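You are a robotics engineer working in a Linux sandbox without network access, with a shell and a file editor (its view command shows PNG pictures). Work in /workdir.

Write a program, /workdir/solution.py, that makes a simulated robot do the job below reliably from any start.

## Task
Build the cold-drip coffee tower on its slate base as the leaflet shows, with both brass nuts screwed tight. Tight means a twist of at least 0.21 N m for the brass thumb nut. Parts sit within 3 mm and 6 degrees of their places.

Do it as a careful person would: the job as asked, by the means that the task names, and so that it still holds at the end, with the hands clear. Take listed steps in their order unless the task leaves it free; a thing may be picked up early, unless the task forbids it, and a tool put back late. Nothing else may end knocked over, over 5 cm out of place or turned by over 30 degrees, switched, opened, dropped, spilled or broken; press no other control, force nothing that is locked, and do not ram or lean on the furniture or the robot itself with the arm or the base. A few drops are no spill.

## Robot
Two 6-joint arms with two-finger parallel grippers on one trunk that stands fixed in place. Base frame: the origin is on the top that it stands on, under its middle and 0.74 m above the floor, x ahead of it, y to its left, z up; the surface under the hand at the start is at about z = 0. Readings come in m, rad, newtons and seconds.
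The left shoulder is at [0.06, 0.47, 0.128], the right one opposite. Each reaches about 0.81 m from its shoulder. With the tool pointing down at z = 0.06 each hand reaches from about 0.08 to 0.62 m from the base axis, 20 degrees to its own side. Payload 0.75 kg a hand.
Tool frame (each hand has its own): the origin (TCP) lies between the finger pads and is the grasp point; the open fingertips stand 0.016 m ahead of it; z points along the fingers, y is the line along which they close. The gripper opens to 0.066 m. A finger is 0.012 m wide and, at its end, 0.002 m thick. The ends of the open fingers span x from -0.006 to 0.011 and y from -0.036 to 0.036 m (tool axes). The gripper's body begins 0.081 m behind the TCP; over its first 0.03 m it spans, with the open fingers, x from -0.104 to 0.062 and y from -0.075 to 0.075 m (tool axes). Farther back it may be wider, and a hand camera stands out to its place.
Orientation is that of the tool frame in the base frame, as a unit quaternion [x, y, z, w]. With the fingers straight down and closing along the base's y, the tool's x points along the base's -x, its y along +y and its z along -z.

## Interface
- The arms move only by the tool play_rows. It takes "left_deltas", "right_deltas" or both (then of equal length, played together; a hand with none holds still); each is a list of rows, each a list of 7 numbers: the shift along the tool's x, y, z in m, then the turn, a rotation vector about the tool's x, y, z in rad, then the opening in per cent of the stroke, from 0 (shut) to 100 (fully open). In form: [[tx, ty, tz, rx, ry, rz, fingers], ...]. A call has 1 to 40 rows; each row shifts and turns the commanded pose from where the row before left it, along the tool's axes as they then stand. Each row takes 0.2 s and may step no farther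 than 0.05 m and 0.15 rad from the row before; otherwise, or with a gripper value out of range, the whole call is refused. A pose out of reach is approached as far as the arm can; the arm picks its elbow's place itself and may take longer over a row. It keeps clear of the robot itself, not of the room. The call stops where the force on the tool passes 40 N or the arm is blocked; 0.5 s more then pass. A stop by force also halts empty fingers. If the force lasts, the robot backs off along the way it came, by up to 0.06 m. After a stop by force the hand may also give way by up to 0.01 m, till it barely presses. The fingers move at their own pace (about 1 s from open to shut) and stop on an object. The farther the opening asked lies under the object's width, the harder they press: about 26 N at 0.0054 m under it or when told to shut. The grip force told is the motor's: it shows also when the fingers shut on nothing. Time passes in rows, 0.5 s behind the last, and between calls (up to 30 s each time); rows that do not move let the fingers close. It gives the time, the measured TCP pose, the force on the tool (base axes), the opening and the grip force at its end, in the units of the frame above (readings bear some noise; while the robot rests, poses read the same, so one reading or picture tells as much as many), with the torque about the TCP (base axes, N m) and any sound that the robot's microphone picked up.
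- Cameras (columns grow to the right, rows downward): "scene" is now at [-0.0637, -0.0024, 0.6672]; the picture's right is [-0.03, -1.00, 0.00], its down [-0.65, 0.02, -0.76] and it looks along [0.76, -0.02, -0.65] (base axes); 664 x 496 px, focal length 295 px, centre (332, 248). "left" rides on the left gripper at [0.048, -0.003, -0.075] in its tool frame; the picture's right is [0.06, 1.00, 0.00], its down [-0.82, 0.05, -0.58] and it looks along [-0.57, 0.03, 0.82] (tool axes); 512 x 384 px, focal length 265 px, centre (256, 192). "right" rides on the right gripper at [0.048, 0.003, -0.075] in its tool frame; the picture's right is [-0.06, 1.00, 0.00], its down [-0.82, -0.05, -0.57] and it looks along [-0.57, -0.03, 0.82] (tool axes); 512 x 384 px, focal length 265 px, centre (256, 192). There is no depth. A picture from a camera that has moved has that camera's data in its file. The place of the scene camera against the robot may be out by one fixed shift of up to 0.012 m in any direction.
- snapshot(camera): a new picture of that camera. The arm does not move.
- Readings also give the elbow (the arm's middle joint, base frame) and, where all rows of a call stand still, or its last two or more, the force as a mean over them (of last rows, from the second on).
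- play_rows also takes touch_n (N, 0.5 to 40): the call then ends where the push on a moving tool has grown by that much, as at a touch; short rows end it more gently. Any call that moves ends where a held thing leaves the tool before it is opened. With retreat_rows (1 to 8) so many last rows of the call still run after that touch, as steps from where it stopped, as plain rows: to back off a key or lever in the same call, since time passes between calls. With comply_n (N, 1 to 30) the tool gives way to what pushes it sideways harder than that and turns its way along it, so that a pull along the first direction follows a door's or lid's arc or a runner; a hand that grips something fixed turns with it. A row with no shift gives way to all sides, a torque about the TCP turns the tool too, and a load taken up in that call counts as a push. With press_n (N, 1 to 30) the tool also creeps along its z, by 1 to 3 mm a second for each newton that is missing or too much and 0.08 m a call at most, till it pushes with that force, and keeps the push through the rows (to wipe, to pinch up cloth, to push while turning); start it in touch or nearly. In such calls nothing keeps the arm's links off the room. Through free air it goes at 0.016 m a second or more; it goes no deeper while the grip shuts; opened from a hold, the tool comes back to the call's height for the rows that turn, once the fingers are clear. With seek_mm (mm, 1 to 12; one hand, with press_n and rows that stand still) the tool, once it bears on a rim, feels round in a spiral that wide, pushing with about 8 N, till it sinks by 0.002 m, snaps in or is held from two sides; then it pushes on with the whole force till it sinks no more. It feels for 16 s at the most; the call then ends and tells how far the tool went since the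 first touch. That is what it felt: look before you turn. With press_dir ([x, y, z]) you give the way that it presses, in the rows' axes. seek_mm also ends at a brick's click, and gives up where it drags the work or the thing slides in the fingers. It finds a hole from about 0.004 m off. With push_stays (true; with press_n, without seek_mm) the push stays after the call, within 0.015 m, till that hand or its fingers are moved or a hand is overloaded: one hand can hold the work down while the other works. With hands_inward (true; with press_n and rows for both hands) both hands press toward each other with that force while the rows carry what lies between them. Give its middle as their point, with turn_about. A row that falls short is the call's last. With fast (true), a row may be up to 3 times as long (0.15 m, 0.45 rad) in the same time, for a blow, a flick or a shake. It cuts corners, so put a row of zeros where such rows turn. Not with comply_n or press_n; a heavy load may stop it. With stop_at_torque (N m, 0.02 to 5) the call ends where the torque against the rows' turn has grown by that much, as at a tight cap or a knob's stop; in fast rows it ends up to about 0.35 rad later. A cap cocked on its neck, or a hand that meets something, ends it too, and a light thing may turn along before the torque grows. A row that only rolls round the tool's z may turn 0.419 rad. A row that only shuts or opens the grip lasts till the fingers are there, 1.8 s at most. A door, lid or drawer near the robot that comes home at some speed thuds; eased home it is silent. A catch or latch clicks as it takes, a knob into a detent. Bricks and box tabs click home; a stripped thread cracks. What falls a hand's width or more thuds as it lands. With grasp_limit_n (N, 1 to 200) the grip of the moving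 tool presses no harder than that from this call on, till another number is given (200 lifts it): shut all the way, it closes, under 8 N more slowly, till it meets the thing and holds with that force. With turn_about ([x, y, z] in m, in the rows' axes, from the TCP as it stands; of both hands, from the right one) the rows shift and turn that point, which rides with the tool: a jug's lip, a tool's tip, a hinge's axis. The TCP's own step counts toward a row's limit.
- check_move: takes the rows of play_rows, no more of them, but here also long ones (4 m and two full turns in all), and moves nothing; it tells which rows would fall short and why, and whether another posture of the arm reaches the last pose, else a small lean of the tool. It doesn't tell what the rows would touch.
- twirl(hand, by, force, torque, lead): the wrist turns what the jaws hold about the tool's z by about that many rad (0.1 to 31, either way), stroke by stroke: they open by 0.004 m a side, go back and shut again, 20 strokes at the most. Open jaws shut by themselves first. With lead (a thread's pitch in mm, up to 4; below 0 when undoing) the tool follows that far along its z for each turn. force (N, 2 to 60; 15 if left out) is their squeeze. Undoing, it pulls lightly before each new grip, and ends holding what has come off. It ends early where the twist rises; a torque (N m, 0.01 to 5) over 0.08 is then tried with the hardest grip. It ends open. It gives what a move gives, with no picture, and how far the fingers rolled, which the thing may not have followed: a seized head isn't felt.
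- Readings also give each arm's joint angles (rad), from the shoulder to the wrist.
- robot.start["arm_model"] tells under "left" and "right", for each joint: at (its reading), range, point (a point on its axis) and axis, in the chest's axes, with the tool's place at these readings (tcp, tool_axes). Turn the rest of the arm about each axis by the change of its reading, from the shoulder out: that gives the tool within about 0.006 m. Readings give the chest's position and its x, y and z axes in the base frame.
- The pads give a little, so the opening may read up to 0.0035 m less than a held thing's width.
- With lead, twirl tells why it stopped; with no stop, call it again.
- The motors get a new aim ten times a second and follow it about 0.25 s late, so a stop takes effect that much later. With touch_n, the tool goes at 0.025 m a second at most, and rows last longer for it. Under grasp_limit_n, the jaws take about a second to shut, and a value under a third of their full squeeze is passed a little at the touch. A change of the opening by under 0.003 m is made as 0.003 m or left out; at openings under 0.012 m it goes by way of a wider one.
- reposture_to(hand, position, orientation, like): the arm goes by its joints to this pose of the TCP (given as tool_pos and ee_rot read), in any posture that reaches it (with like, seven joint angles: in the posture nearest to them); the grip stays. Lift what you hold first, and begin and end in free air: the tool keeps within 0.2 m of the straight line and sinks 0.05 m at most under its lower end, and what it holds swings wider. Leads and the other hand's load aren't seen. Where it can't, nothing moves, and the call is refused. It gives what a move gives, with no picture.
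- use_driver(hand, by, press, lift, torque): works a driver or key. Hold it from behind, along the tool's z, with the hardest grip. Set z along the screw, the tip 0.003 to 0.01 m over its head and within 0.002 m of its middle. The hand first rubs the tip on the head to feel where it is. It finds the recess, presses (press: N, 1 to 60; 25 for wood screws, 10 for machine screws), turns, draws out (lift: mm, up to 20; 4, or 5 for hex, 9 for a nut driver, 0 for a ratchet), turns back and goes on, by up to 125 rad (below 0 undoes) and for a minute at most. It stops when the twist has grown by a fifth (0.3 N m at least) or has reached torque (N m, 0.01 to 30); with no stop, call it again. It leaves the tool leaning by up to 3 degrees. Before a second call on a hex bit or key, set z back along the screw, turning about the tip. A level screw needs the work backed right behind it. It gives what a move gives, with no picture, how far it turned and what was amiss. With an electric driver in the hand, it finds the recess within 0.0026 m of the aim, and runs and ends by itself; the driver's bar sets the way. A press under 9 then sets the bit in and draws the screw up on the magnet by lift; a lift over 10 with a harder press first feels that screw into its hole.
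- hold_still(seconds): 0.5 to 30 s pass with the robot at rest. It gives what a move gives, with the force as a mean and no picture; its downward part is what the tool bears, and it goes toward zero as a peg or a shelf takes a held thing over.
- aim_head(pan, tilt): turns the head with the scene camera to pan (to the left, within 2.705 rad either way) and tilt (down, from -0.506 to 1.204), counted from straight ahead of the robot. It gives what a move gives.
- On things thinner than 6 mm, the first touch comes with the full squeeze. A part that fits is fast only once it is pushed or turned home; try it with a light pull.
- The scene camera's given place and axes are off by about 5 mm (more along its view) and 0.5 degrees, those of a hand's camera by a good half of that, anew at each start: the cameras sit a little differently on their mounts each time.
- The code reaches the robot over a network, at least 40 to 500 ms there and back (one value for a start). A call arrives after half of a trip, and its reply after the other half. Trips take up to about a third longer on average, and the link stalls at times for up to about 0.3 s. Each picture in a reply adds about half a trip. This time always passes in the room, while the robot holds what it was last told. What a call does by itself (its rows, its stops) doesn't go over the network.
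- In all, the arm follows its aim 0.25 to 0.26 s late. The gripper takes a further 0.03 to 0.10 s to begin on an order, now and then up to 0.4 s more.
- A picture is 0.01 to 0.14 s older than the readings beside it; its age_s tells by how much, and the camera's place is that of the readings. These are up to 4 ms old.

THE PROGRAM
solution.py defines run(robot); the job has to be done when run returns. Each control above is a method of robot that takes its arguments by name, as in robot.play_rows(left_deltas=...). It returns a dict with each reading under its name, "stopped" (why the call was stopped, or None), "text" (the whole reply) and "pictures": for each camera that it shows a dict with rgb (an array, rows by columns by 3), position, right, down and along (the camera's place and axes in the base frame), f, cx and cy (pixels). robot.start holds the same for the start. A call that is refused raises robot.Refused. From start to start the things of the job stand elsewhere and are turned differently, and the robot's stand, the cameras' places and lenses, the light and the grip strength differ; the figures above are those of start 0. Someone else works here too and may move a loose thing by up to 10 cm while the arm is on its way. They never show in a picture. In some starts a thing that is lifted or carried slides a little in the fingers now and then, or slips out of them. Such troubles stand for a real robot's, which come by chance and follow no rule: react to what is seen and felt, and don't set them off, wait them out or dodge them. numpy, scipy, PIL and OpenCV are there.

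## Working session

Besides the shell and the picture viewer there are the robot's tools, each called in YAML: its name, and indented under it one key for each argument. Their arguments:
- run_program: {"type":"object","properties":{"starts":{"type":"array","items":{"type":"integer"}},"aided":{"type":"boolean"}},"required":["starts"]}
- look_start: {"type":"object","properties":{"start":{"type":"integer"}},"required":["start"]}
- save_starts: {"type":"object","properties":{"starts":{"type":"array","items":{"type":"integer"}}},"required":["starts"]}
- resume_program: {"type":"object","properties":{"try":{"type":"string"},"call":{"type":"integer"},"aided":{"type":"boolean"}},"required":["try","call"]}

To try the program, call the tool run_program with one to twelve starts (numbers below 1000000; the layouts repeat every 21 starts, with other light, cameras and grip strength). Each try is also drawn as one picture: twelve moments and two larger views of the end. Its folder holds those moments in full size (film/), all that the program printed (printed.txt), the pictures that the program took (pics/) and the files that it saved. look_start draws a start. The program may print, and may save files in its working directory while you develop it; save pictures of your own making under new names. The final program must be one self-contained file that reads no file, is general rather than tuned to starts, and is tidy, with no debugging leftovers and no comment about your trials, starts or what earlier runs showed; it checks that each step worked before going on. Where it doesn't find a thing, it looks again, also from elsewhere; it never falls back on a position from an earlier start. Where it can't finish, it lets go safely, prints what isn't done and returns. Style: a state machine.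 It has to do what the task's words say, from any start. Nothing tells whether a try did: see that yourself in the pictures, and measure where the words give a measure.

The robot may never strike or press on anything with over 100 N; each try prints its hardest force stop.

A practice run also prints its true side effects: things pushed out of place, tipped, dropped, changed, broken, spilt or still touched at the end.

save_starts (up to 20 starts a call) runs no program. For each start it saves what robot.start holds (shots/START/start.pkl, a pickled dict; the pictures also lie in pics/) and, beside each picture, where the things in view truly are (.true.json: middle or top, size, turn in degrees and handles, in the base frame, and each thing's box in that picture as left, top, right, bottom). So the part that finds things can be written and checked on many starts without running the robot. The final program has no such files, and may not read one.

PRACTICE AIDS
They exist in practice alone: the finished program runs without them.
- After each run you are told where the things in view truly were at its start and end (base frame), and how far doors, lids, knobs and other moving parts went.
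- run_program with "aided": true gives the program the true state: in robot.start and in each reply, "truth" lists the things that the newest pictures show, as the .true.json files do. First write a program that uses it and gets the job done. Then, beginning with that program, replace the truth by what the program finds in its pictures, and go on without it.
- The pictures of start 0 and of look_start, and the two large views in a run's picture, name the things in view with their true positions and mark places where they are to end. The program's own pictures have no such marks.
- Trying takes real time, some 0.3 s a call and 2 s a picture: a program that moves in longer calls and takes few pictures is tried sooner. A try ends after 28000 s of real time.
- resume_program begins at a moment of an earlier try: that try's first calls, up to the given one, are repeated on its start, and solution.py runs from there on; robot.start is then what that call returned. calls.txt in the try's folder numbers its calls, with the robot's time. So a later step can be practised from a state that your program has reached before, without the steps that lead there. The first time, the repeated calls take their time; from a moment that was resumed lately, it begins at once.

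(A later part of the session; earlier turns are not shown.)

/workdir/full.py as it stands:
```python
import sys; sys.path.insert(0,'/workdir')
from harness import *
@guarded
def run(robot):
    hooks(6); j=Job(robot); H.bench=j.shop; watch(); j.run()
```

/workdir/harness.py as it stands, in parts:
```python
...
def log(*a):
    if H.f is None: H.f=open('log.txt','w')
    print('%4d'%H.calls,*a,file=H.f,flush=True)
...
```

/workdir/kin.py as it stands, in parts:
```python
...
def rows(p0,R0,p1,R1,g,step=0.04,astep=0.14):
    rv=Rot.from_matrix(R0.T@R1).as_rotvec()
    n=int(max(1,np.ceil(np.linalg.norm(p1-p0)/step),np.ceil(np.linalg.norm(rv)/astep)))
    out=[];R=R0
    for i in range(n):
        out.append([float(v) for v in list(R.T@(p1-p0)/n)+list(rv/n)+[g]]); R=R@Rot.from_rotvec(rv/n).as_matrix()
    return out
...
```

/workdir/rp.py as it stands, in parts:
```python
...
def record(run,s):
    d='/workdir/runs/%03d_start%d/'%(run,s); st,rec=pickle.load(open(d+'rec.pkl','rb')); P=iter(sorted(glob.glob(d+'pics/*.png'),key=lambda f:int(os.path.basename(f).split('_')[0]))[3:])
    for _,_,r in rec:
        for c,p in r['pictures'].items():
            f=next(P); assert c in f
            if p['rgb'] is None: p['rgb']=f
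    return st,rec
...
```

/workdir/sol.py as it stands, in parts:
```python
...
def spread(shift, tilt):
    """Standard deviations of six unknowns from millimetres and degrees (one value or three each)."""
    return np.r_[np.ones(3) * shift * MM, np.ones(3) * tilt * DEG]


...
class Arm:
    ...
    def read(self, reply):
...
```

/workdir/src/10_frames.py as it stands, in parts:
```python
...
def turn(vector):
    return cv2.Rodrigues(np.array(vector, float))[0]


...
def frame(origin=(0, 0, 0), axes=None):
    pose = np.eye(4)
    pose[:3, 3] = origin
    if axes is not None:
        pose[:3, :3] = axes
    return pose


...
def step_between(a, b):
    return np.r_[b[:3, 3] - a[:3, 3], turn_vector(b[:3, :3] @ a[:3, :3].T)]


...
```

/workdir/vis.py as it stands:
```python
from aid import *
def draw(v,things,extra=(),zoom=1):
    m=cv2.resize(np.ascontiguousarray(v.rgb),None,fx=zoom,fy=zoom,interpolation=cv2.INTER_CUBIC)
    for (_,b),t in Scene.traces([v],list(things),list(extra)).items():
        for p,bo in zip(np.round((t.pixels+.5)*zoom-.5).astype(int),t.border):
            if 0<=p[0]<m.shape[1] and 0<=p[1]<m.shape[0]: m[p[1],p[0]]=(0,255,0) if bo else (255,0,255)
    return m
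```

run_program:
  starts: [0,4,5,7,9,12]
  aided: true

```text
start 0: the program ran to its end; ended at 795 s after 310 calls; force stops 0; side effects: cd post0 is still touched; picture: runs/027_start0/film.png
truly, at the start (base frame, m): slate tower base middle [0.469, -0.029, 0.013], turned 146.0 degrees; cherry post middle [0.479, -0.411, 0.026], turned 93.0 degrees; cherry post middle [0.477, -0.361, 0.026], turned 93.0 degrees; wide tower shelf middle [0.48, -0.291, 0.021], turned -177.0 degrees; narrow tower shelf middle [0.475, -0.211, 0.021], turned -177.0 degrees; amber glass carafe middle [0.41, 0.149, 0.04], turned 92.0 degrees; china funnel middle [0.5, 0.151, 0.024], turned 92.0 degrees; glass brewing beaker middle [0.407, 0.247, 0.032], turned 92.0 degrees; steel coffee sieve middle [0.497, 0.249, 0.029], turned 92.0 degrees; drip spreader middle [0.624, 0.136, 0.021], turned 25.0 degrees; brass dripper middle [0.494, 0.347, 0.031], turned 92.0 degrees; blue water globe middle [0.384, 0.379, 0.042], turned -147.0 degrees; cherry globe stopper middle [0.579, 0.35, 0.022], turned 92.0 degrees; brass thumb nut middle [0.583, 0.222, 0.017], turned 92.0 degrees; brass thumb nut middle [0.581, 0.282, 0.017], turned 92.0 degrees; coffee tower leaflet middle [0.197, -0.036, 0.133], turned 86.0 degrees
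truly, at the end (base frame, m): slate tower base middle [0.45, -0.008, 0.013], turned 172.0 degrees; cherry post middle [0.511, -0.001, 0.144], turned -82.0 degrees; cherry post middle [0.477, -0.361, 0.026], turned 93.0 degrees; wide tower shelf middle [0.48, -0.291, 0.021], turned -177.0 degrees; narrow tower shelf middle [0.475, -0.211, 0.021], turned -177.0 degrees; amber glass carafe middle [0.41, 0.149, 0.04], turned 92.0 degrees; china funnel middle [0.5, 0.151, 0.024], turned 92.0 degrees; glass brewing beaker middle [0.407, 0.247, 0.032], turned 92.0 degrees; steel coffee sieve middle [0.497, 0.249, 0.029], turned 92.0 degrees; drip spreader middle [0.624, 0.136, 0.021], turned 25.0 degrees; brass dripper middle [0.494, 0.347, 0.031], turned 92.0 degrees; blue water globe middle [0.384, 0.379, 0.042], turned -147.0 degrees; cherry globe stopper middle [0.579, 0.35, 0.022], turned 92.0 degrees; brass thumb nut middle [0.583, 0.222, 0.017], turned 92.0 degrees; brass thumb nut middle [0.581, 0.282, 0.017], turned 92.0 degrees; tower glassware board middle [0.492, 0.249, 0.021], turned 92.0 degrees
57 HAUL: the left arm fell short: stopped in row 20 (left hand): the held thing left the tool; the comm
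70 HAUL: the jaws missed the base
83 HAUL: the jaws missed the base
98 HAUL: the jaws missed the base
182 PUT: the post does not go down
208 TAKE: the post has slipped out of the hand
310 PUT: the post does not go down
aborted

start 4: the program ran to its end; ended at 4220 s after 1606 calls; force stops 0; side effects: cd nut1 is still touched; picture: runs/027_start4/film.png
truly, at the start (base frame, m): slate tower base middle [0.55, -0.033, 0.013], turned -114.0 degrees; cherry post middle [0.464, -0.417, 0.026], turned 86.0 degrees; cherry post middle [0.468, -0.367, 0.026], turned 86.0 degrees; wide tower shelf middle [0.48, -0.297, 0.021], turned 176.0 degrees; narrow tower shelf middle [0.486, -0.218, 0.021], turned 176.0 degrees; amber glass carafe middle [0.429, 0.153, 0.04], turned 88.0 degrees; china funnel middle [0.519, 0.151, 0.024], turned 88.0 degrees; glass brewing beaker middle [0.432, 0.251, 0.032], turned 88.0 degrees; steel coffee sieve middle [0.594, 0.425, 0.02], turned 78.0 degrees; drip spreader middle [0.604, 0.148, 0.022], turned 88.0 degrees; brass dripper middle [0.468, 0.319, 0.025], turned -68.0 degrees; blue water globe middle [0.405, 0.339, 0.042], turned 126.0 degrees; cherry globe stopper middle [0.61, 0.344, 0.022], turned 88.0 degrees; brass thumb nut middle [0.606, 0.216, 0.017], turned 88.0 degrees; brass thumb nut middle [0.608, 0.276, 0.017], turned 88.0 degrees; coffee tower leaflet middle [0.2, 0.006, 0.133], turned 90.0 degrees
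truly, at the end (base frame, m): slate tower base middle [0.551, -0.031, 0.013], turned -118.0 degrees; cherry post middle [0.582, 0.026, 0.119], turned -30.0 degrees; cherry post middle [0.52, -0.088, 0.119], turned -28.0 degrees; wide tower shelf middle [0.551, -0.031, 0.132], turned -118.0 degrees; narrow tower shelf middle [0.551, -0.031, 0.212], turned -119.0 degrees; amber glass carafe middle [0.551, -0.032, 0.052], turned 32.0 degrees; china funnel middle [0.552, -0.032, 0.083], turned 25.0 degrees; glass brewing beaker middle [0.55, -0.031, 0.128], turned 6.0 degrees; steel coffee sieve middle [0.55, -0.031, 0.141], turned 114.0 degrees; drip spreader middle [0.549, -0.032, 0.166], turned 119.0 degrees; brass dripper middle [0.468, 0.319, 0.026], turned -68.0 degrees; blue water globe middle [0.405, 0.339, 0.042], turned 126.0 degrees; cherry globe stopper middle [0.61, 0.344, 0.022], turned 88.0 degrees; brass thumb nut middle [0.582, 0.026, 0.226], turned 101.0 degrees; brass thumb nut middle [0.525, -0.088, 0.249], turned 16.0 degrees; tower frame board middle [0.479, -0.312, 0.008], turned 86.0 degrees
61 HAUL: the right arm fell short: stopped in row 11 (right hand): the held thing left the tool; the co
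66 HAUL: the base is not where it was
89 HAUL: the right arm fell short: stopped in row 12 (right hand): the held thing left the tool; the co
94 HAUL: the base is not where it was
1341 SCREW: the nut is stuck short of the shelf
1542 PUT: the nut does not go down
1606 PUT: the nut does not go down
aborted

start 5: the program ran to its end; ended at 744 s after 276 calls; force stops 0; side effects: cd post1 is still touched; picture: runs/027_start5/film.png
truly, at the start (base frame, m): slate tower base middle [0.5, 0.047, 0.013], turned -164.0 degrees; cherry post middle [0.442, -0.348, 0.026], turned 79.0 degrees; cherry post middle [0.451, -0.298, 0.026], turned 79.0 degrees; wide tower shelf middle [0.471, -0.231, 0.021], turned 169.0 degrees; narrow tower shelf middle [0.486, -0.152, 0.021], turned 169.0 degrees; amber glass carafe middle [0.326, 0.199, 0.032], turned -154.0 degrees; china funnel middle [0.493, 0.22, 0.024], turned 89.0 degrees; glass brewing beaker middle [0.323, 0.293, 0.026], turned -91.0 degrees; steel coffee sieve middle [0.495, 0.318, 0.029], turned 89.0 degrees; drip spreader middle [0.578, 0.218, 0.022], turned 89.0 degrees; brass dripper middle [0.497, 0.416, 0.031], turned 89.0 degrees; blue water globe middle [0.389, 0.484, 0.027], turned 47.0 degrees; cherry globe stopper middle [0.582, 0.414, 0.022], turned 89.0 degrees; brass thumb nut middle [0.632, 0.282, 0.01], turned -173.0 degrees; brass thumb nut middle [0.58, 0.346, 0.017], turned 89.0 degrees; coffee tower leaflet middle [0.174, 0.056, 0.133], turned 89.0 degrees
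truly, at the end (base frame, m): slate tower base middle [0.5, 0.047, 0.013], turned -162.0 degrees; cherry post middle [0.442, -0.347, 0.026], turned 79.0 degrees; cherry post middle [0.551, 0.088, 0.138], turned -48.0 degrees; wide tower shelf middle [0.471, -0.231, 0.021], turned 169.0 degrees; narrow tower shelf middle [0.486, -0.152, 0.021], turned 169.0 degrees; amber glass carafe middle [0.326, 0.199, 0.032], turned -154.0 degrees; china funnel middle [0.493, 0.22, 0.024], turned 89.0 degrees; glass brewing beaker middle [0.323, 0.293, 0.026], turned -91.0 degrees; steel coffee sieve middle [0.495, 0.318, 0.029], turned 89.0 degrees; drip spreader middle [0.578, 0.218, 0.022], turned 89.0 degrees; brass dripper middle [0.497, 0.416, 0.031], turned 89.0 degrees; blue water globe middle [0.389, 0.484, 0.027], turned 47.0 degrees; cherry globe stopper middle [0.582, 0.414, 0.022], turned 89.0 degrees; brass thumb nut middle [0.632, 0.282, 0.01], turned -173.0 degrees; brass thumb nut middle [0.58, 0.346, 0.017], turned 89.0 degrees; tower glassware board middle [0.49, 0.318, 0.021], turned 89.0 degrees
55 HAUL: the right arm fell short: stopped in row 10 (right hand): the held thing left the tool; the co
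66 HAUL: the jaws missed the base
82 HAUL: the jaws missed the base
93 HAUL: the right arm fell short: stopped in row 3 (right hand): the held thing left the tool; the com
161 PUT: a straight move leaves the arm's reach
264 PUT: the post does not go down
276 PUT: a straight move leaves the arm's reach
aborted

start 7: the program ran to its end; ended at 1085 s after 398 calls; force stops 3, the hardest at 44 N; side effects: cd wide is still touched; picture: runs/027_start7/film.png
truly, at the start (base frame, m): slate tower base middle [0.503, -0.029, 0.013], turned -16.0 degrees; cherry post middle [0.505, -0.408, 0.026], turned 93.0 degrees; cherry post middle [0.502, -0.358, 0.026], turned 93.0 degrees; wide tower shelf middle [0.505, -0.288, 0.021], turned -177.0 degrees; narrow tower shelf middle [0.501, -0.208, 0.021], turned -177.0 degrees; amber glass carafe middle [0.401, 0.127, 0.04], turned -24.0 degrees; china funnel middle [0.659, -0.001, 0.015], turned 85.0 degrees; glass brewing beaker middle [0.44, 0.259, 0.032], turned 90.0 degrees; steel coffee sieve middle [0.53, 0.26, 0.029], turned 90.0 degrees; drip spreader middle [0.616, 0.162, 0.022], turned 90.0 degrees; brass dripper middle [0.547, 0.432, 0.013], turned 162.0 degrees; blue water globe middle [0.449, 0.387, 0.042], turned 42.0 degrees; cherry globe stopper middle [0.614, 0.358, 0.022], turned 90.0 degrees; brass thumb nut middle [0.673, 0.273, 0.009], turned -153.0 degrees; brass thumb nut middle [0.601, 0.306, 0.017], turned 81.0 degrees; coffee tower leaflet middle [0.223, 0.055, 0.133], turned 86.0 degrees
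truly, at the end (base frame, m): slate tower base middle [0.501, -0.029, 0.013], turned -14.0 degrees; cherry post middle [0.438, -0.013, 0.119], turned -16.0 degrees; cherry post middle [0.564, -0.045, 0.119], turned -15.0 degrees; wide tower shelf middle [0.307, -0.319, 0.005], turned -134.0 degrees; narrow tower shelf middle [0.501, -0.209, 0.021], turned -177.0 degrees; amber glass carafe middle [0.501, -0.03, 0.052], turned -12.0 degrees; china funnel middle [0.502, -0.03, 0.083], turned 25.0 degrees; glass brewing beaker middle [0.44, 0.259, 0.032], turned 90.0 degrees; steel coffee sieve middle [0.53, 0.26, 0.029], turned 90.0 degrees; drip spreader middle [0.616, 0.162, 0.022], turned 90.0 degrees; brass dripper middle [0.547, 0.432, 0.013], turned 162.0 degrees; blue water globe middle [0.449, 0.387, 0.042], turned 42.0 degrees; cherry globe stopper middle [0.614, 0.358, 0.022], turned 90.0 degrees; brass thumb nut middle [0.673, 0.273, 0.009], turned -153.0 degrees; brass thumb nut middle [0.601, 0.306, 0.017], turned 81.0 degrees; tower frame board middle [0.506, -0.304, 0.008], turned 93.0 degrees
52 HAUL: the right arm fell short: stopped in row 12 (right hand): the held thing left the tool; the co
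57 HAUL: the base is not where it was
83 HAUL: the right arm fell short: stopped in row 12 (right hand): the held thing left the tool; the co
88 HAUL: the base is not where it was
326 PUT: the right arm fell short: stopped in row 9 (right hand): the force on the tool passed its limit
386 PUT: the right arm fell short: stopped in row 9 (right hand): the force on the tool passed its limit
398 PUT: the right arm fell short: stopped in row 9 (right hand): the force on the tool passed its limit
aborted

start 9: the program ran to its end; ended at 1515 s after 395 calls; force stops 0; side effects: cd post1 is still touched; picture: runs/027_start9/film.png
truly, at the start (base frame, m): slate tower base middle [0.493, -0.021, 0.013], turned -162.0 degrees; cherry post middle [0.502, -0.411, 0.026], turned 86.0 degrees; cherry post middle [0.505, -0.361, 0.026], turned 86.0 degrees; wide tower shelf middle [0.516, -0.292, 0.021], turned 176.0 degrees; narrow tower shelf middle [0.521, -0.212, 0.021], turned 176.0 degrees; amber glass carafe middle [0.406, 0.165, 0.04], turned -115.0 degrees; china funnel middle [0.548, 0.191, 0.023], turned -175.0 degrees; glass brewing beaker middle [0.389, 0.286, 0.032], turned 97.0 degrees; steel coffee sieve middle [0.478, 0.297, 0.029], turned 97.0 degrees; drip spreader middle [0.628, 0.108, 0.013], turned 70.0 degrees; brass dripper middle [0.436, 0.43, 0.03], turned -88.0 degrees; blue water globe middle [0.377, 0.383, 0.043], turned 97.0 degrees; cherry globe stopper middle [0.512, 0.429, 0.021], turned -93.0 degrees; brass thumb nut middle [0.598, 0.239, 0.017], turned 21.0 degrees; brass thumb nut middle [0.443, 0.37, 0.017], turned 156.0 degrees; coffee tower leaflet middle [0.196, -0.018, 0.133], turned 95.0 degrees
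truly, at the end (base frame, m): slate tower base middle [0.464, -0.041, 0.013], turned -167.0 degrees; cherry post middle [0.494, 0.067, 0.03], turned 12.0 degrees; cherry post middle [0.465, -0.031, 0.158], turned -76.0 degrees; wide tower shelf middle [0.521, -0.357, 0.021], turned 173.0 degrees; narrow tower shelf middle [0.533, -0.288, 0.021], turned 170.0 degrees; amber glass carafe middle [0.406, 0.165, 0.04], turned -115.0 degrees; china funnel middle [0.548, 0.191, 0.023], turned -175.0 degrees; glass brewing beaker middle [0.389, 0.286, 0.032], turned 97.0 degrees; steel coffee sieve middle [0.478, 0.297, 0.029], turned 97.0 degrees; drip spreader middle [0.628, 0.108, 0.013], turned 70.0 degrees; brass dripper middle [0.436, 0.43, 0.03], turned -88.0 degrees; blue water globe middle [0.377, 0.383, 0.043], turned 97.0 degrees; cherry globe stopper middle [0.512, 0.429, 0.021], turned -93.0 degrees; brass thumb nut middle [0.598, 0.239, 0.017], turned 21.0 degrees; brass thumb nut middle [0.443, 0.37, 0.017], turned 156.0 degrees; coffee tower leaflet middle [0.196, -0.018, 0.133], turned 95.0 degrees
83 PUT: the funnel is not where it was
136 PUT: the nut is not where it was
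158 PUT: the carafe is not where it was
276 TAKE: the post is not where it was
358 PUT: the spreader is not where it was
373 PUT: the nut is not where it was
395 PUT: the nut is not where it was
aborted

start 12: the program ran to its end; ended at 747 s after 263 calls; force stops 0; side effects: cd post0 is still touched; picture: runs/027_start12/film.png
truly, at the start (base frame, m): slate tower base middle [0.501, 0.051, 0.013], turned -66.0 degrees; cherry post middle [0.45, -0.327, 0.026], turned 89.0 degrees; cherry post middle [0.452, -0.277, 0.026], turned 89.0 degrees; wide tower shelf middle [0.46, -0.207, 0.021], turned 179.0 degrees; narrow tower shelf middle [0.462, -0.127, 0.021], turned 179.0 degrees; amber glass carafe middle [0.4, 0.281, 0.04], turned -166.0 degrees; china funnel middle [0.516, 0.232, 0.024], turned 90.0 degrees; glass brewing beaker middle [0.242, 0.466, 0.023], turned -176.0 degrees; steel coffee sieve middle [0.656, 0.467, 0.024], turned -56.0 degrees; drip spreader middle [0.641, 0.037, 0.013], turned -179.0 degrees; brass dripper middle [0.504, 0.524, 0.022], turned 22.0 degrees; blue water globe middle [0.426, 0.428, 0.043], turned 90.0 degrees; cherry globe stopper middle [0.575, 0.462, 0.021], turned 170.0 degrees; brass thumb nut middle [0.58, 0.313, 0.017], turned 4.0 degrees; brass thumb nut middle [0.558, 0.358, 0.017], turned 93.0 degrees; coffee tower leaflet middle [0.196, 0.07, 0.133], turned 88.0 degrees
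truly, at the end (base frame, m): slate tower base middle [0.472, 0.055, 0.013], turned -26.0 degrees; cherry post middle [0.402, 0.009, 0.163], turned -6.0 degrees; cherry post middle [0.452, -0.277, 0.026], turned 89.0 degrees; wide tower shelf middle [0.46, -0.207, 0.021], turned 179.0 degrees; narrow tower shelf middle [0.462, -0.127, 0.021], turned 179.0 degrees; amber glass carafe middle [0.4, 0.281, 0.04], turned -166.0 degrees; china funnel middle [0.516, 0.232, 0.024], turned 90.0 degrees; glass brewing beaker middle [0.242, 0.466, 0.023], turned -176.0 degrees; steel coffee sieve middle [0.656, 0.467, 0.024], turned -56.0 degrees; drip spreader middle [0.641, 0.037, 0.013], turned -179.0 degrees; brass dripper middle [0.504, 0.524, 0.022], turned 22.0 degrees; blue water globe middle [0.426, 0.428, 0.043], turned 90.0 degrees; cherry globe stopper middle [0.575, 0.462, 0.021], turned 170.0 degrees; brass thumb nut middle [0.58, 0.313, 0.017], turned 4.0 degrees; brass thumb nut middle [0.558, 0.358, 0.017], turned 93.0 degrees; coffee tower leaflet middle [0.196, 0.07, 0.133], turned 88.0 degrees
64 HAUL: the left arm fell short: stopped in row 25 (left hand): the held thing left the tool; the comm
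81 HAUL: the jaws missed the base
97 HAUL: the jaws missed the base
114 HAUL: the jaws missed the base
192 PUT: the post does not go down
257 PUT: the post does not go down
263 PUT: the nut is not where it was
aborted
```

```bash
cd /workdir; awk '/===== SITE/{f=1} f' runs/027_start0/log.txt | cut -c1-200 | head -60
```

```text
  40 ===== SITE post pic 18 t 165 cpu 105
  40 ===== HAUL post pic 18 t 165 cpu 146
  40 SITE [430. -15.] 20 base [473.9 -40.4] 146
  42 fit 19 sup 0.80 len 1150
  42 audit 19 base 0.47 spreader 0.55
  42 fit 19 sup 0.59 len 924 | 0.59 base tilt 0.0 err [ 1.5 -0.7 -0.7] ttilt 0
  44 fit 20 sup 0.87 len 918 | 0.87 base tilt 0.0 err [ 0.9 -0.6 -0.7] ttilt 0
  46    nudge miss [-1.1  1.2 -0.2 -0.2 -0.1 -0.3] z 50.7 F [ 7.  -8.3 -1.8] lead [ -1.3 -11.9  -2.4  -1.9   4.7   3.6]
  47    nudge miss [ 0.5  0.4  2.5 -0.4 -0.4 -0.2] z 48.0 F [ 4.8 -6.3 -2.4] lead [  1.4 -11.   -4.3  -0.4   5.9   2.7]
  48    nudge miss [ 1.2 -0.6  2.2 -0.7 -0.8 -0.2] z 48.3 F [ 1.2 -0.7 -3.5] lead [  1.2 -11.3  -5.4   2.5  -1.5   0.6]
  49    nudge miss [ 0.3  0.7  1.4 -0.4 -0.4  0.2] z 49.1 F [  9.4 -10.8  -2. ] lead [  0.8 -10.6  -5.3   2.1   5.3  -3.6]
  51    nudge miss [ 0.   0.7 -1.5  0.1  0.   0.3] z 39.3 F [-1.6  0.9  1.2] lead [ 0.1 10.1  3.7  0.9  0.2 -3.8]
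  52    nudge miss [ 0.   0.6 -1.5  0.1 -0.   0.3] z 39.3 F [ 0.3 -1.9  0.9] lead [ 0.7  9.5  5.   2.6 -2.  -5.4]
  53    nudge miss [-0.3 -1.3  0.  -0.2 -0.  -0.2] z 37.8 F [-0.1  0.7  1.6] lead [-0.   9.1  3.  -3.4 -3.7  3.6]
  54    nudge miss [-0.8 -0.3  0.2  0.1  0.2 -0.2] z 37.6 F [ 0.7 -1.3  1.4] lead [-1.8  8.1 -0.6 -2.3  2.   2.8]
  55    nudge miss [-0.2  0.2  0.4  0.1  0.1 -0.1] z 37.4 F [ 7.2 -8.1 -1.4] lead [-1.4 -7.5 -0.8  0.2  2.3  0.7]
  56 grip 0.0 -> 31.2 force 26.1
  57   ! play_rows ['stopped in row 20 (left hand): the held thing left the tool; the commanded pose is now the measured one']
  57 PRINT HAUL: the left arm fell short: stopped in row 20 (left hand): the held thing left the tool; the commanded pose is now the measured one
  57 ===== RECOVER post pic 20 t 233 cpu 149
  58 grip 10.0 -> 9.9 force 0.1
  60 grip 75.9 -> 65.9 force 0.1
  60 ===== HAUL post pic 20 t 239 cpu 149
  60 SITE [430. -15.] 20 base [449.8 -13.7] -170
  65   TRUTH MOVED slate tower base ([0.469, -0.029, 0.013], 0) -> [0.447, -0.011, 0.013] 0
  65 fit 21 sup 0.84 len 978
  65 audit 21
  65 fit 21 sup 0.40 len 1154 | 0.40 base tilt 0.0 err [ 0.2 -0.3  1. ] ttilt 0
  67 fit 22 sup 0.43 len 1180 | 0.43 base tilt 0.0 err [ 0.1 -0.3  1. ] ttilt 0
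  70 grip 0.0 -> 35.7 force 25.5
  70 PRINT HAUL: the jaws missed the base
  70 ===== RECOVER post pic 22 t 270 cpu 150
  72 grip 19.9 -> 20.0 force 0.1
  73 grip 45.7 -> 45.8 force 0.0
  74 ===== HAUL post pic 22 t 278 cpu 150
  74 SITE [430. -15.] 20 base [452.2 -21.9] -172
  76 fit 23 sup 0.81 len 1258
  76 audit 23 base 0.29
  76 fit 23 sup 0.38 len 1069 | 0.38 base tilt 0.0 err [-0.4 -0.   1. ] ttilt 0
  78 fit 24 sup 0.38 len 1235 | 0.38 base tilt 0.0 err [-0.4 -0.1  1. ] ttilt 0
  81    nudge miss [-0.3 -1.3 -1.9 -0.1  0.   0.3] z 38.9 F [ 0.8  1.2 -2.5] lead [ -1.7 -10.4   1.5  -0.8  -2.6  -1.7]
  82    nudge miss [-0.6  0.3  0.9 -0.1 -0.1  0.2] z 36.1 F [0.5 2.9 3.6] lead [-0.2  9.   3.8 -0.3  2.8 -1.6]
  83 grip 0.0 -> 35.0 force 26.0
  83 PRINT HAUL: the jaws missed the base
  83 ===== RECOVER post pic 24 t 293 cpu 151
  84 grip 30.0 -> 30.1 force 0.1
  85 grip 45.0 -> 45.0 force 0.0
  86 ===== HAUL post pic 24 t 300 cpu 152
  86 SITE [430. -15.] 20 base [453.7 -19.7] -173
  88 fit 25 sup 0.81 len 1237
  88 audit 25 base 0.30
  88 fit 25 sup 0.39 len 1080 | 0.39 base tilt 0.0 err [0.3 0.5 1. ] ttilt 0
  90 fit 26 sup 0.38 len 1257 | 0.38 base tilt 0.0 err [0.3 0.4 1. ] ttilt 0
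  92    nudge miss [-0.3  1.5  2.1 -0.   0.  -0.2] z 47.5 F [0.2 1.3 0.8] lead [ 0.4 10.9 -0.1  0.6  4.7  1.4]
  93    nudge miss [-1.6  0.  -1.4 -0.5  0.2  0.2] z 51.1 F [-0.3 -2.4 -3. ] lead [ 3.5 -9.1 -3.2 -1.1  1.5 -0.8]
  94    nudge miss [-0.8  0.3 -0.3 -0.3  0.1  0.2] z 50.0 F [ 0.2 -0.7  1.2] lead [ 2.5 10.7  4.7  0.7  0.2 -2.4]
  96    nudge miss [ 0.1 -0.6 -1.5  0.1  0.2 -0.1] z 38.4 F [0.5 1.2 2.2] lead [-2.9 10.9  7.   1.9 -3.5  0.4]
  97    nudge miss [ 0.6  0.4  0.6  0.2  0.  -0.2] z 36.4 F [1.3 2.8 2.2] lead [-2.1 10.3  3.2  1.3 -1.1  1.3]
  98 grip 0.0 -> 34.7 force 25.8
  98 PRINT HAUL: the jaws missed the base
```

View /workdir/runs/027_start0/film.png

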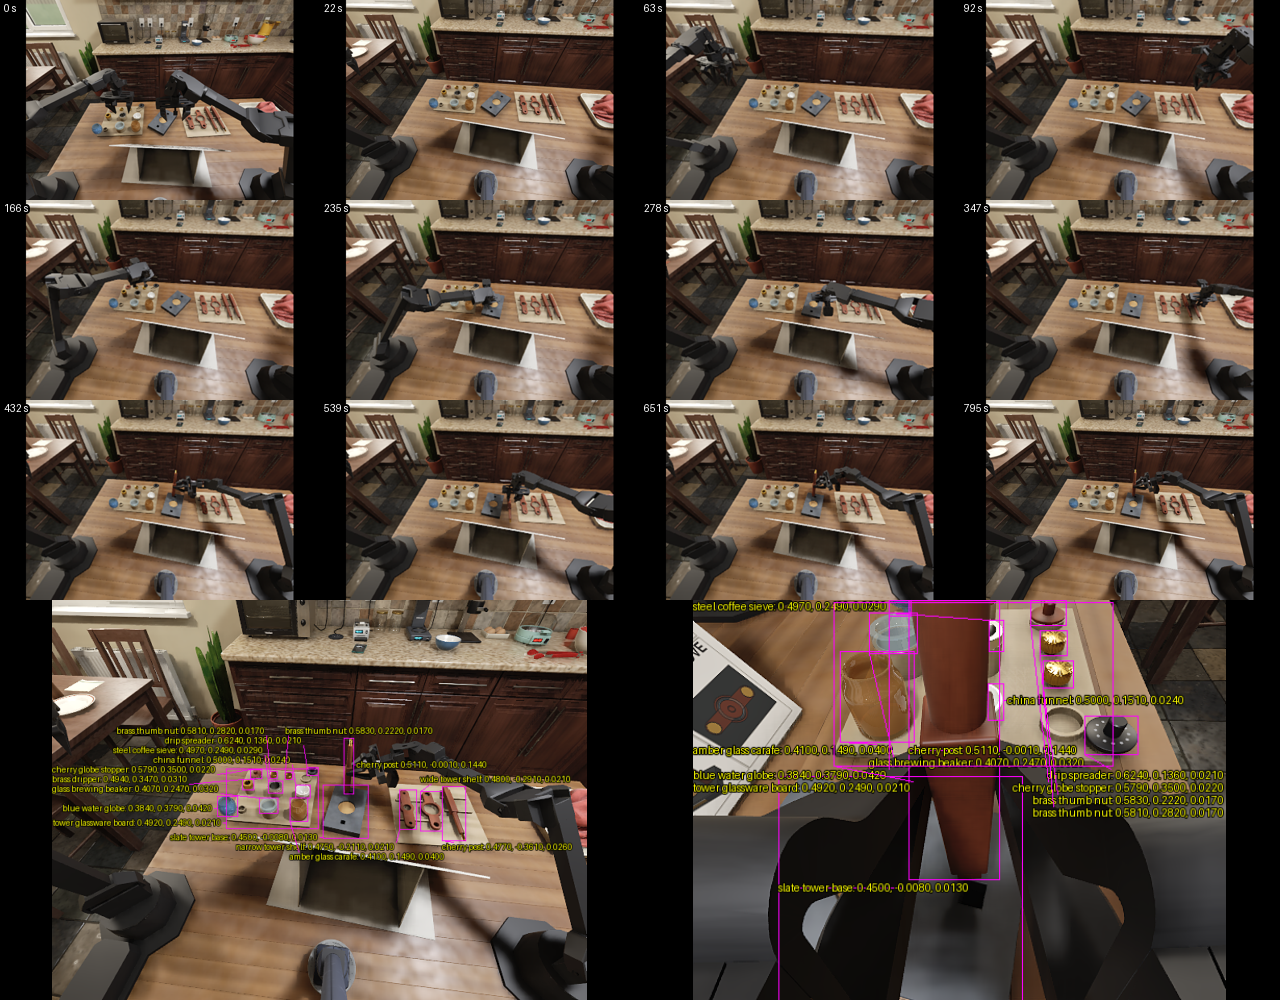

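```bash
cd /workdir && cat > tm.py <<'EOF'
import sys,os,re
d='runs/%03d_start%s/'%(int(sys.argv[1]),sys.argv[2]); P=None
for l in open(d+'log.txt'):
    m=re.match(r' *(\d+) ===== (.*) pic (\d+) t (\d+) cpu (\d+)(?: wall (\d+))?',l)
    if m:
        c=[int(m[1]),int(m[3]),int(m[4]),int(m[5]),int(m[6] or os.path.getmtime(d+'st/j%s.pkl'%m[1]))]
        if P and c[0]>P[1][0]: print('%-20s calls %3d pics %2d sim %4d cpu %3d wall %4d'%(P[0],*[a-b for a,b in zip(c,P[1])]))
        if not P or c[0]>P[1][0]: P=m[2],c
        else: P=m[2],P[1]
EOF
python3 tm.py 27 4; ls -la --time-style=full-iso runs/027_start*/film.png runs/027_start*/log.txt | awk '{print $7,$9}'; python3 -c "
import gzip,struct,glob
for s in (0,4,5,7,9,12):
    T=[struct.unpack('<I',open(f,'rb').read(8)[4:])[0] for f in glob.glob('runs/027_start%d/st/*.pkl'%s)]; print(s,min(T)%86400/3600,max(T)%86400/3600)"
```

```text
SURVEY post          calls  48 pics 22 sim  195 cpu 130 wall  530
HAUL post            calls  13 pics  2 sim   68 cpu  40 wall   54
RECOVER post         calls   3 pics  0 sim    6 cpu   0 wall    7
HAUL post            calls   2 pics  1 sim    4 cpu   1 wall    5
RECOVER post         calls   2 pics  0 sim    3 cpu   0 wall    2
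SEARCH post          calls   8 pics  3 sim   36 cpu   3 wall   84
HAUL post            calls  13 pics  2 sim   70 cpu  40 wall   56
RECOVER post         calls   3 pics  0 sim    6 cpu   0 wall    6
HAUL post            calls   2 pics  1 sim    3 cpu   1 wall    5
RECOVER post         calls   3 pics  0 sim    5 cpu   0 wall    3
SEARCH post          calls   8 pics  3 sim   36 cpu   3 wall   68
TAKE post            calls  11 pics  3 sim   60 cpu  37 wall   46
PUT post             calls  16 pics  3 sim   40 cpu   2 wall   49
TAKE post            calls  10 pics  3 sim   23 cpu   1 wall   23
PUT post             calls  16 pics  3 sim   40 cpu   1 wall   57
TAKE carafe          calls  14 pics  3 sim   43 cpu   5 wall   38
PUT carafe           calls  13 pics  3 sim   30 cpu   2 wall   44
TAKE funnel          calls   9 pics  3 sim   18 cpu   2 wall   18
PUT funnel           calls  19 pics  3 sim   44 cpu   1 wall   56
TAKE wide shelf      calls  15 pics  3 sim   44 cpu   1 wall   39
PUT wide shelf       calls  26 pics  3 sim   67 cpu   2 wall  118
TAKE beaker          calls  15 pics  3 sim   45 cpu   2 wall   36
PUT beaker           calls  17 pics  3 sim   40 cpu   1 wall   59
TAKE sieve           calls  10 pics  3 sim   25 cpu   3 wall   23
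PUT sieve            calls  17 pics  3 sim   44 cpu   1 wall   74
TAKE spreader        calls  12 pics  3 sim   30 cpu   2 wall   27
PUT spreader         calls  14 pics  3 sim   35 cpu   1 wall   64
TAKE narrow shelf    calls  13 pics  3 sim   37 cpu   1 wall   34
PUT narrow shelf     calls  25 pics  4 sim   65 cpu   3 wall  117
TAKE nut             calls  16 pics  3 sim   48 cpu   4 wall   38
PUT nut              calls  51 pics  7 sim  118 cpu   2 wall  251
SCREW nut            calls 897 pics 41 sim 2271 cpu  11 wall 5013
RECOVER nut          calls   2 pics  0 sim    3 cpu   0 wall    2
SCREW nut            calls 100 pics  7 sim  221 cpu   2 wall  377
TAKE nut             calls  10 pics  3 sim   42 cpu  19 wall   32
PUT nut              calls  17 pics  3 sim   39 cpu   1 wall   46
TAKE nut             calls  13 pics  3 sim   39 cpu   2 wall   31
PUT nut              calls  59 pics  9 sim  134 cpu   5 wall  300
RECOVER nut          calls   4 pics  0 sim    8 cpu   0 wall   10
00:00:00.000000000 runs/027_start0/film.png
02:09:06.742804470 runs/027_start0/log.txt
00:00:00.000000000 runs/027_start12/film.png
02:09:47.518613062 runs/027_start12/log.txt
00:00:00.000000000 runs/027_start4/film.png
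04:05:21.242905514 runs/027_start4/log.txt
00:00:00.000000000 runs/027_start5/film.png
02:08:35.554610026 runs/027_start5/log.txt
00:00:00.000000000 runs/027_start7/film.png
02:16:54.915867183 runs/027_start7/log.txt
00:00:00.000000000 runs/027_start9/film.png
02:26:14.294654682 runs/027_start9/log.txt
0 1.8194444444444444 2.1433333333333335
4 1.8269444444444445 4.078611111111111
5 1.8197222222222222 2.138888888888889
7 1.8266666666666667 2.2775
9 1.8194444444444444 2.4369444444444444
12 1.8197222222222222 2.1630555555555557
```

```bash
cd /workdir && export OMP_NUM_THREADS=1; cat > t.py <<'EOF'
from rp import *
for s in (0,4,5,7,9,12):
    st,rec=record(27,s); L=open('runs/027_start%d/log.txt'%s).read().split('\n'); state=''
    for l in L:
        if '=====' in l: state=l
        if 'HAUL' in state and 'grip 0.0' in l:
            c=int(l.split()[0]); n,k,r=rec[c]; h='left' if 'left_deltas' in k else 'right'; rows=k[h+'_deltas']
            if rows[0][6]>0: continue
            P=lambda r:frame(r[h+'_tool_pos'],Rotation.from_quat(r[h+'_ee_rot']).as_matrix()); A=P(rec[c-1][2]); B=P(r); C=A
            m=int(r['stopped'].split()[3]) if r['stopped'] else len(rows)
            for row in rows[:m]: C=C@frame(row[:3],turn(row[3:6]))
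            t=frame((3,0,14)*np.array(MM))
            print(s,h,'row',m,'/',len(rows),'z',A[:3,2]*100,'y',A[:3,1]*100,'cmd',step_between(A@t,C@t)/spread(1,1),'got',step_between(A@t,B@t)/spread(1,1),'w',rec[c-1][2][h+'_gripper_width'],r[h+'_gripper_width'],r[h+'_force'],r[h+'_wrist_torque'])
EOF
python3 t.py; grep -n "SITE \[\|TRUTH MOVED slate" runs/027_start{4,5,7,9,12}/log.txt | cut -c1-150
```

```text
0 left row 20 / 27 z [ 40.6 -22.  -88.7] y [54.5 83.8  4.2] cmd [-68.6  27.1  -5.4  -3.   -1.3  44.6] got [-55.6  32.9  10.2  -3.8  -2.   43.8] w 0.0312 0.0 [-5.2, 7.1, -1.6] [-0.16, -0.17, -0.09]
4 right row 11 / 26 z [ 26.9  56.8 -77.8] y [-90.5  42.5  -0.2] cmd [ -6.6  17.1  12.9   1.6  -0.1 -22.2] got [  4.5   9.    6.6   1.4   0.  -21.5] w 0.0311 0.0 [0.1, -0.4, 1.5] [-0.09, -0.03, -0.01]
4 right row 12 / 26 z [ 28.5  56.  -77.8] y [-89.1  45.4  -0. ] cmd [ -9.   17.9  12.8   1.5  -0.1 -23.3] got [ -1.8  14.9   7.2   1.4  -0.  -21.7] w 0.0311 0.0 [-3.5, -4.1, -0.3] [0.15, -0.17, 0.04]
5 right row 10 / 28 z [ 57.6  17.  -79.9] y [-23.9  97.    3.4] cmd [ 9.8  5.3  0.8  0.8 -0.4 21.8] got [ 9.7  8.5  6.7  1.5 -0.6 21. ] w 0.0311 0.0 [-3.9, -4.5, -0.5] [0.08, -0.16, 0.06]
5 right row 3 / 22 z [ 50.7  34.  -79.2] y [-50.   86.5   5.2] cmd [-6.3  1.  12.   0.9 -0.9  6.9] got [-6.8  4.9  3.8  0.2 -0.9  6.1] w 0.0331 0.0 [-4.8, -5.1, -1.1] [0.15, -0.09, 0.01]
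7 right row 12 / 22 z [ 51.8 -17.5 -83.7] y [-27.7 -96.    3. ] cmd [-12.3  15.2   1.5   1.7  -1.2  22. ] got [-1.1  5.8  7.   1.6 -1.7 19.1] w 0.0311 0.0 [2.5, 2.3, 1.5] [-0.08, 0.05, -0.11]
7 right row 12 / 22 z [ 52.  -15.9 -83.9] y [-26.4 -96.4   1.9] cmd [-13.3  15.    1.7   1.3  -1.1  21.4] got [-3.4  7.4  7.9  1.  -1.6 18.7] w 0.0311 0.0 [-1.9, -1.8, 0.7] [0.12, -0.08, 0.08]
9 right row 16 / 16 z [ 45.2  22.  -86.4] y [ 27.8 -95.6  -9.8] cmd [-71.8  20.6  -6.7  -3.6   2.7   1.7] got [-27.6  -8.8   0.5  -2.3   1.3  -3.6] w 0.0312 0.0312 [20.6, 7.3, 11.4] [0.08, -0.07, -0.4]
12 left row 25 / 36 z [ 23.7 -39.7 -88.7] y [91.5 39.8  6.7] cmd [-90.4  11.9 -10.3  -4.    2.9  65.1] got [-72.   24.9   5.8  -5.1   1.3  64.4] w 0.031 0.0 [0.8, -1.6, 0.8] [0.1, 0.03, 0.05]
runs/027_start4/log.txt:68:  48 SITE [450. -15.] 20 base [572.5 -37.6] 66
runs/027_start4/log.txt:83:  64 SITE [450. -15.] 20 base [568.5 -41.9] 44
runs/027_start4/log.txt:97:  76 SITE [450. -15.] 20 base [572.8 -36.3] 65
runs/027_start4/log.txt:112:  92 SITE [450. -15.] 20 base [561.  -34.9] 42
runs/027_start4/log.txt:126: 105 SITE [450. -15.] 20 base [573.8 -34.8] 62
runs/027_start4/log.txt:128: 105 SITE [470. -15.] 20 base [573.8 -34.8] 62
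runs/027_start4/log.txt:130: 105 SITE [450. -15.] 85 base [573.8 -34.8] 62
runs/027_start4/log.txt:132: 105 SITE [430. -30.] 76 base [573.8 -34.8] 62
runs/027_start4/log.txt:134: 105 SITE [430. -15.] 85 base [573.8 -34.8] 62
runs/027_start4/log.txt:136: 105 SITE [410. -15.] 85 base [573.8 -34.8] 62
runs/027_start4/log.txt:138: 105 SITE [573.8 -34.8] 62 base [573.8 -34.8] 62
runs/027_start5/log.txt:62:  40 SITE [430.  45.] 68 base [494.   56.2] 16
runs/027_start5/log.txt:78:  59 SITE [430.  45.] 68 base [490.3  57.3] 37
runs/027_start5/log.txt:89:  70 SITE [430.  45.] 68 base [494.8  57.4] 34
runs/027_start5/log.txt:105:  85 SITE [430.  45.] 68 base [494.8  57.7] 34
runs/027_start5/log.txt:117:  96 SITE [430.  45.] 68 base [484.3  59.2] 39
runs/027_start5/log.txt:119:  96 SITE [410.  45.] 20 base [484.3  59.2] 39
runs/027_start5/log.txt:121:  96 SITE [410.  45.] 76 base [484.3  59.2] 39
runs/027_start5/log.txt:123:  96 SITE [410.  45.] 68 base [484.3  59.2] 39
runs/027_start5/log.txt:125:  96 SITE [410.  60.] 30 base [484.3  59.2] 39
runs/027_start5/log.txt:127:  96 SITE [430.  60.] 30 base [484.3  59.2] 39
runs/027_start5/log.txt:129:  96 SITE [494.   56.2] 16 base [484.3  59.2] 39
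runs/027_start7/log.txt:62:  40 SITE [450.  -0.] 20 base [503.8 -28.6] 165
runs/027_start7/log.txt:76:  55 SITE [450.  -0.] 20 base [483.5 -21.6] -176
runs/027_start7/log.txt:90:  68 SITE [450.  -0.] 20 base [503.3 -28.2] 165
runs/027_start7/log.txt:107:  86 SITE [450.  -0.] 20 base [481.6 -20.3] -175
runs/027_start7/log.txt:121:  98 SITE [450.  -0.] 20 base [502.5 -28.6] 166
runs/027_start7/log.txt:123:  98 SITE [450. -15.] 30 base [502.5 -28.6] 166
runs/027_start7/log.txt:125:  98 SITE [470. -15.] 30 base [502.5 -28.6] 166
runs/027_start7/log.txt:127:  98 SITE [410. -30.] 85 base [502.5 -28.6] 166
runs/027_start7/log.txt:129:  98 SITE [430. -30.] 85 base [502.5 -28.6] 166
runs/027_start7/log.txt:131:  98 SITE [410. -30.] 76 base [502.5 -28.6] 166
runs/027_start7/log.txt:133:  98 SITE [502.5 -28.6] -14 base [502.5 -28.6] 166
runs/027_start9/log.txt:62:  41 SITE [430.  -0.] 20 base [500.4 -19.5] 18
runs/027_start9/log.txt:74:  62   TRUTH MOVED slate tower base ([0.493, -0.021, 0.013], 0) -> [0.464, -0.041, 0.013] 0
runs/027_start9/log.txt:84:  70 SITE [473.8 -34.1] 15 base [473.8 -34.1] 15
runs/027_start12/log.txt:69:  53 SITE [450.  45.] 20 base [507.5  55.6] 114
runs/027_start12/log.txt:84:  68 SITE [450.  45.] 20 base [481.1  59.1] -179
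runs/027_start12/log.txt:85:  70   TRUTH MOVED slate tower base ([0.501, 0.051, 0.013], 0) -> [0.472, 0.055, 0.013] 0
runs/027_start12/log.txt:101:  84 SITE [450.  45.] 20 base [479.   60.6] -180
runs/027_start12/log.txt:117: 100 SITE [450.  45.] 20 base [478.7  60.5] -180
runs/027_start12/log.txt:134: 117 SITE [450.  45.] 20 base [479.2  60.4] -179
runs/027_start12/log.txt:136: 117 SITE [470.  45.] 20 base [479.2  60.4] -179
runs/027_start12/log.txt:138: 117 SITE [430.  45.] 20 base [479.2  60.4] -179
runs/027_start12/log.txt:140: 117 SITE [450.  60.] 30 base [479.2  60.4] -179
runs/027_start12/log.txt:142: 117 SITE [470.  60.] 30 base [479.2  60.4] -179
runs/027_start12/log.txt:144: 117 SITE [430.  45.] 30 base [479.2  60.4] -179
runs/027_start12/log.txt:146: 117 SITE [507.5  55.6] 114 base [479.2  60.4] -179
```

```bash
cd /workdir && awk '/===== SITE/{f=1} f' runs/027_start9/log.txt | grep -v "nudge\|LOWER" | cut -c1-180 | head -64
```

```text
  41 ===== SITE post pic 18 t 165 cpu 103
  41 ===== HAUL post pic 18 t 165 cpu 141
  41 SITE [430.  -0.] 20 base [500.4 -19.5] 18
  46 fit 19 sup 0.65 len 1211
  46 audit 19
  46 fit 19 sup 0.39 len 1113 | 0.39 base tilt 0.0 err [-2.1 -7.3 -0.7] ttilt 0
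  48 fit 20 sup 0.36 len 1177 | 0.36 base tilt 0.0 err [-1.9 -7.3 -0.7] ttilt 0
  57 grip 0.0 -> 31.2 force 25.0
  60 grip 45.5 -> 44.8 force 0.1
  62   TRUTH MOVED slate tower base ([0.493, -0.021, 0.013], 0) -> [0.464, -0.041, 0.013] 0
  62 fit 21 sup 0.54 len 1375
  62 fit 21 sup 0.44 len 909 | 0.44 base tilt 0.0 err [-0.4 -5.6  1. ] ttilt 0
  62 LOSE base tilt 0.0 err [-0.4 -5.6  1. ] ttilt 0
  62 ===== SEARCH post pic 21 t 246 cpu 144
  65 sweep base 0.82
  67 fit 23 sup 0.44 len 3769 | 0.49 base tilt 0.0 err [ 1.8  4.5 -0.7] ttilt 0
  70 fit 24 sup 0.64 len 3101 | 0.34 base tilt 0.0 err [ 1.5  3.3 -0.7] ttilt 0
  70 ===== SITE post pic 24 t 280 cpu 147
  70 ===== HAUL post pic 24 t 280 cpu 182
  70 SITE [473.8 -34.1] 15 base [473.8 -34.1] 15
  70 ===== PLAN post pic 24 t 280 cpu 182
  70 ===== TAKE post pic 24 t 280 cpu 182
  70 WAY post tilt 90.8 err [-2.1 -1.2 -0.8] ttilt 90 right 5.5  3.4 b   0 l 15 r0 q3 1.88 q4 -0.05 q5 0.64 Seat
  73 fit 25 sup 0.61 len 2105
  73 audit 25 post 0.69 post 0.60
  73 fit 25 sup 0.85 len 569 | 0.85 post tilt 90.1 err [-0.4 -4.1 -1.6] ttilt 90
  75 fit 26 sup 0.88 len 646 | 0.88 post tilt 89.9 err [-0.4 -4.2 -1.4] ttilt 90
  79 grip 0.0 -> 19.2 force 25.1
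  81 fit 27 sup 0.81 len 694 | 0.81 post tilt 90.1 err [-0.4 -6.2 -0.8] ttilt 90 grasp [-1.   0.1  0.5  0.2 -0.3 -0. ]
  81 fit 27 sup 0.34 len 689 | 0.34 post tilt 153.3 err [17.6 -8.7  4.8] ttilt 90 grasp [-15.8  -0.9 -13.    0.5 -63.5  -0.3]
  81 fit 27 sup 0.56 len 1423
  81 ===== PUT post pic 27 t 337 cpu 183
  81 PUTTING  1.1 b 104 l 75 r1 q3 0.92 q4  1.39 q5 1.22
  83 fit 28 sup 0.87 len 701 | 0.87 post tilt 0.7 err [ 4.6 -8.6 13.4] ttilt 3 grasp [-1.1 -0.   0.7 -0.1 -0.3 -0.1]
  83 fit 28 sup 0.87 len 701 | 0.87 post tilt 0.7 err [ 4.6 -8.6 13.4] ttilt 3 grasp [-1.1 -0.   0.7 -0.1 -0.3 -0.1]
  83 fit 28 sup 0.46 len 1280 | 0.79 base tilt 0.0 err [ 2.2  0.5 -0.7] ttilt 0
  83 LOSE funnel tilt 3.2 err [-0.5 -0.1  1.1] ttilt 0
  83 LOSE stopper tilt 3.0 err [-0.2 -0.9  1. ] ttilt 0
  83 LOSE nut tilt 3.9 err [ 0.8 -0.5  0.8] ttilt 0
  83 LOSE spreader tilt 2.7 err [ 0.9 -2.5 -1.5] ttilt 0
  83 audit 28 funnel 0.21 carafe 0.29 stopper 0.02 nut 0.08 spreader 0.14
  83 PRINT PUT: the funnel is not where it was
  83 ===== RECOVER post pic 28 t 344 cpu 184
  84 grip 76.0 -> 66.0 force 0.1
  85 grip 0.0 -> 19.2 force 25.0
  85 ===== SEARCH post pic 28 t 347 cpu 184
  89 fit 29 sup 0.66 len 2188 | 0.49 base tilt 0.0 err [ 0.5 -0.6 -0.7] ttilt 0
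  91 fit 30 sup 0.63 len 2395
  93 fit 31 sup 0.73 len 2866 | 0.80 base tilt 0.0 err [ 0.5 -0.9 -0.7] ttilt 0
  93 near 0.71 funnel tilt 0.2 err [-0.2 -0.7 -0.1] ttilt 0
  94 found 0.49 spreader tilt 2.6 err [ 0.6 -2.4 -1.1] ttilt 0 4
  94 found 0.45 stopper tilt 2.9 err [-0.8 -0.8 -0.6] ttilt 0 4
  94 found 0.50 nut tilt 5.0 err [ 0.9 -0.4  1.1] ttilt 0 4
  96 fit 33 sup 0.84 len 1819
  98 fit 34 sup 0.76 len 1597
  98 examined 0.12 nut tilt 17.2 err [-13.8  17.9  -6.2] ttilt 0
 100 fit 35 sup 0.60 len 1443
 103 fit 36 sup 0.78 len 2403 | 0.78 base tilt 0.0 err [-0.  -1.2 -0.7] ttilt 0
 103 examined 0.60 spreader tilt 1.5 err [ 0.3 -1.8 -0.6] ttilt 0
 105 fit 37 sup 0.70 len 3397 | 0.81 base tilt 0.0 err [-0.1 -1.2 -0.7] ttilt 0
 107 fit 38 sup 0.74 len 1610
 107 examined 0.61 stopper tilt 1.0 err [ 0.  -0.9 -0.4] ttilt 0
 107 ===== SEARCH post pic 38 t 438 cpu 213
 109 fit 39 sup 0.75 len 1451
```

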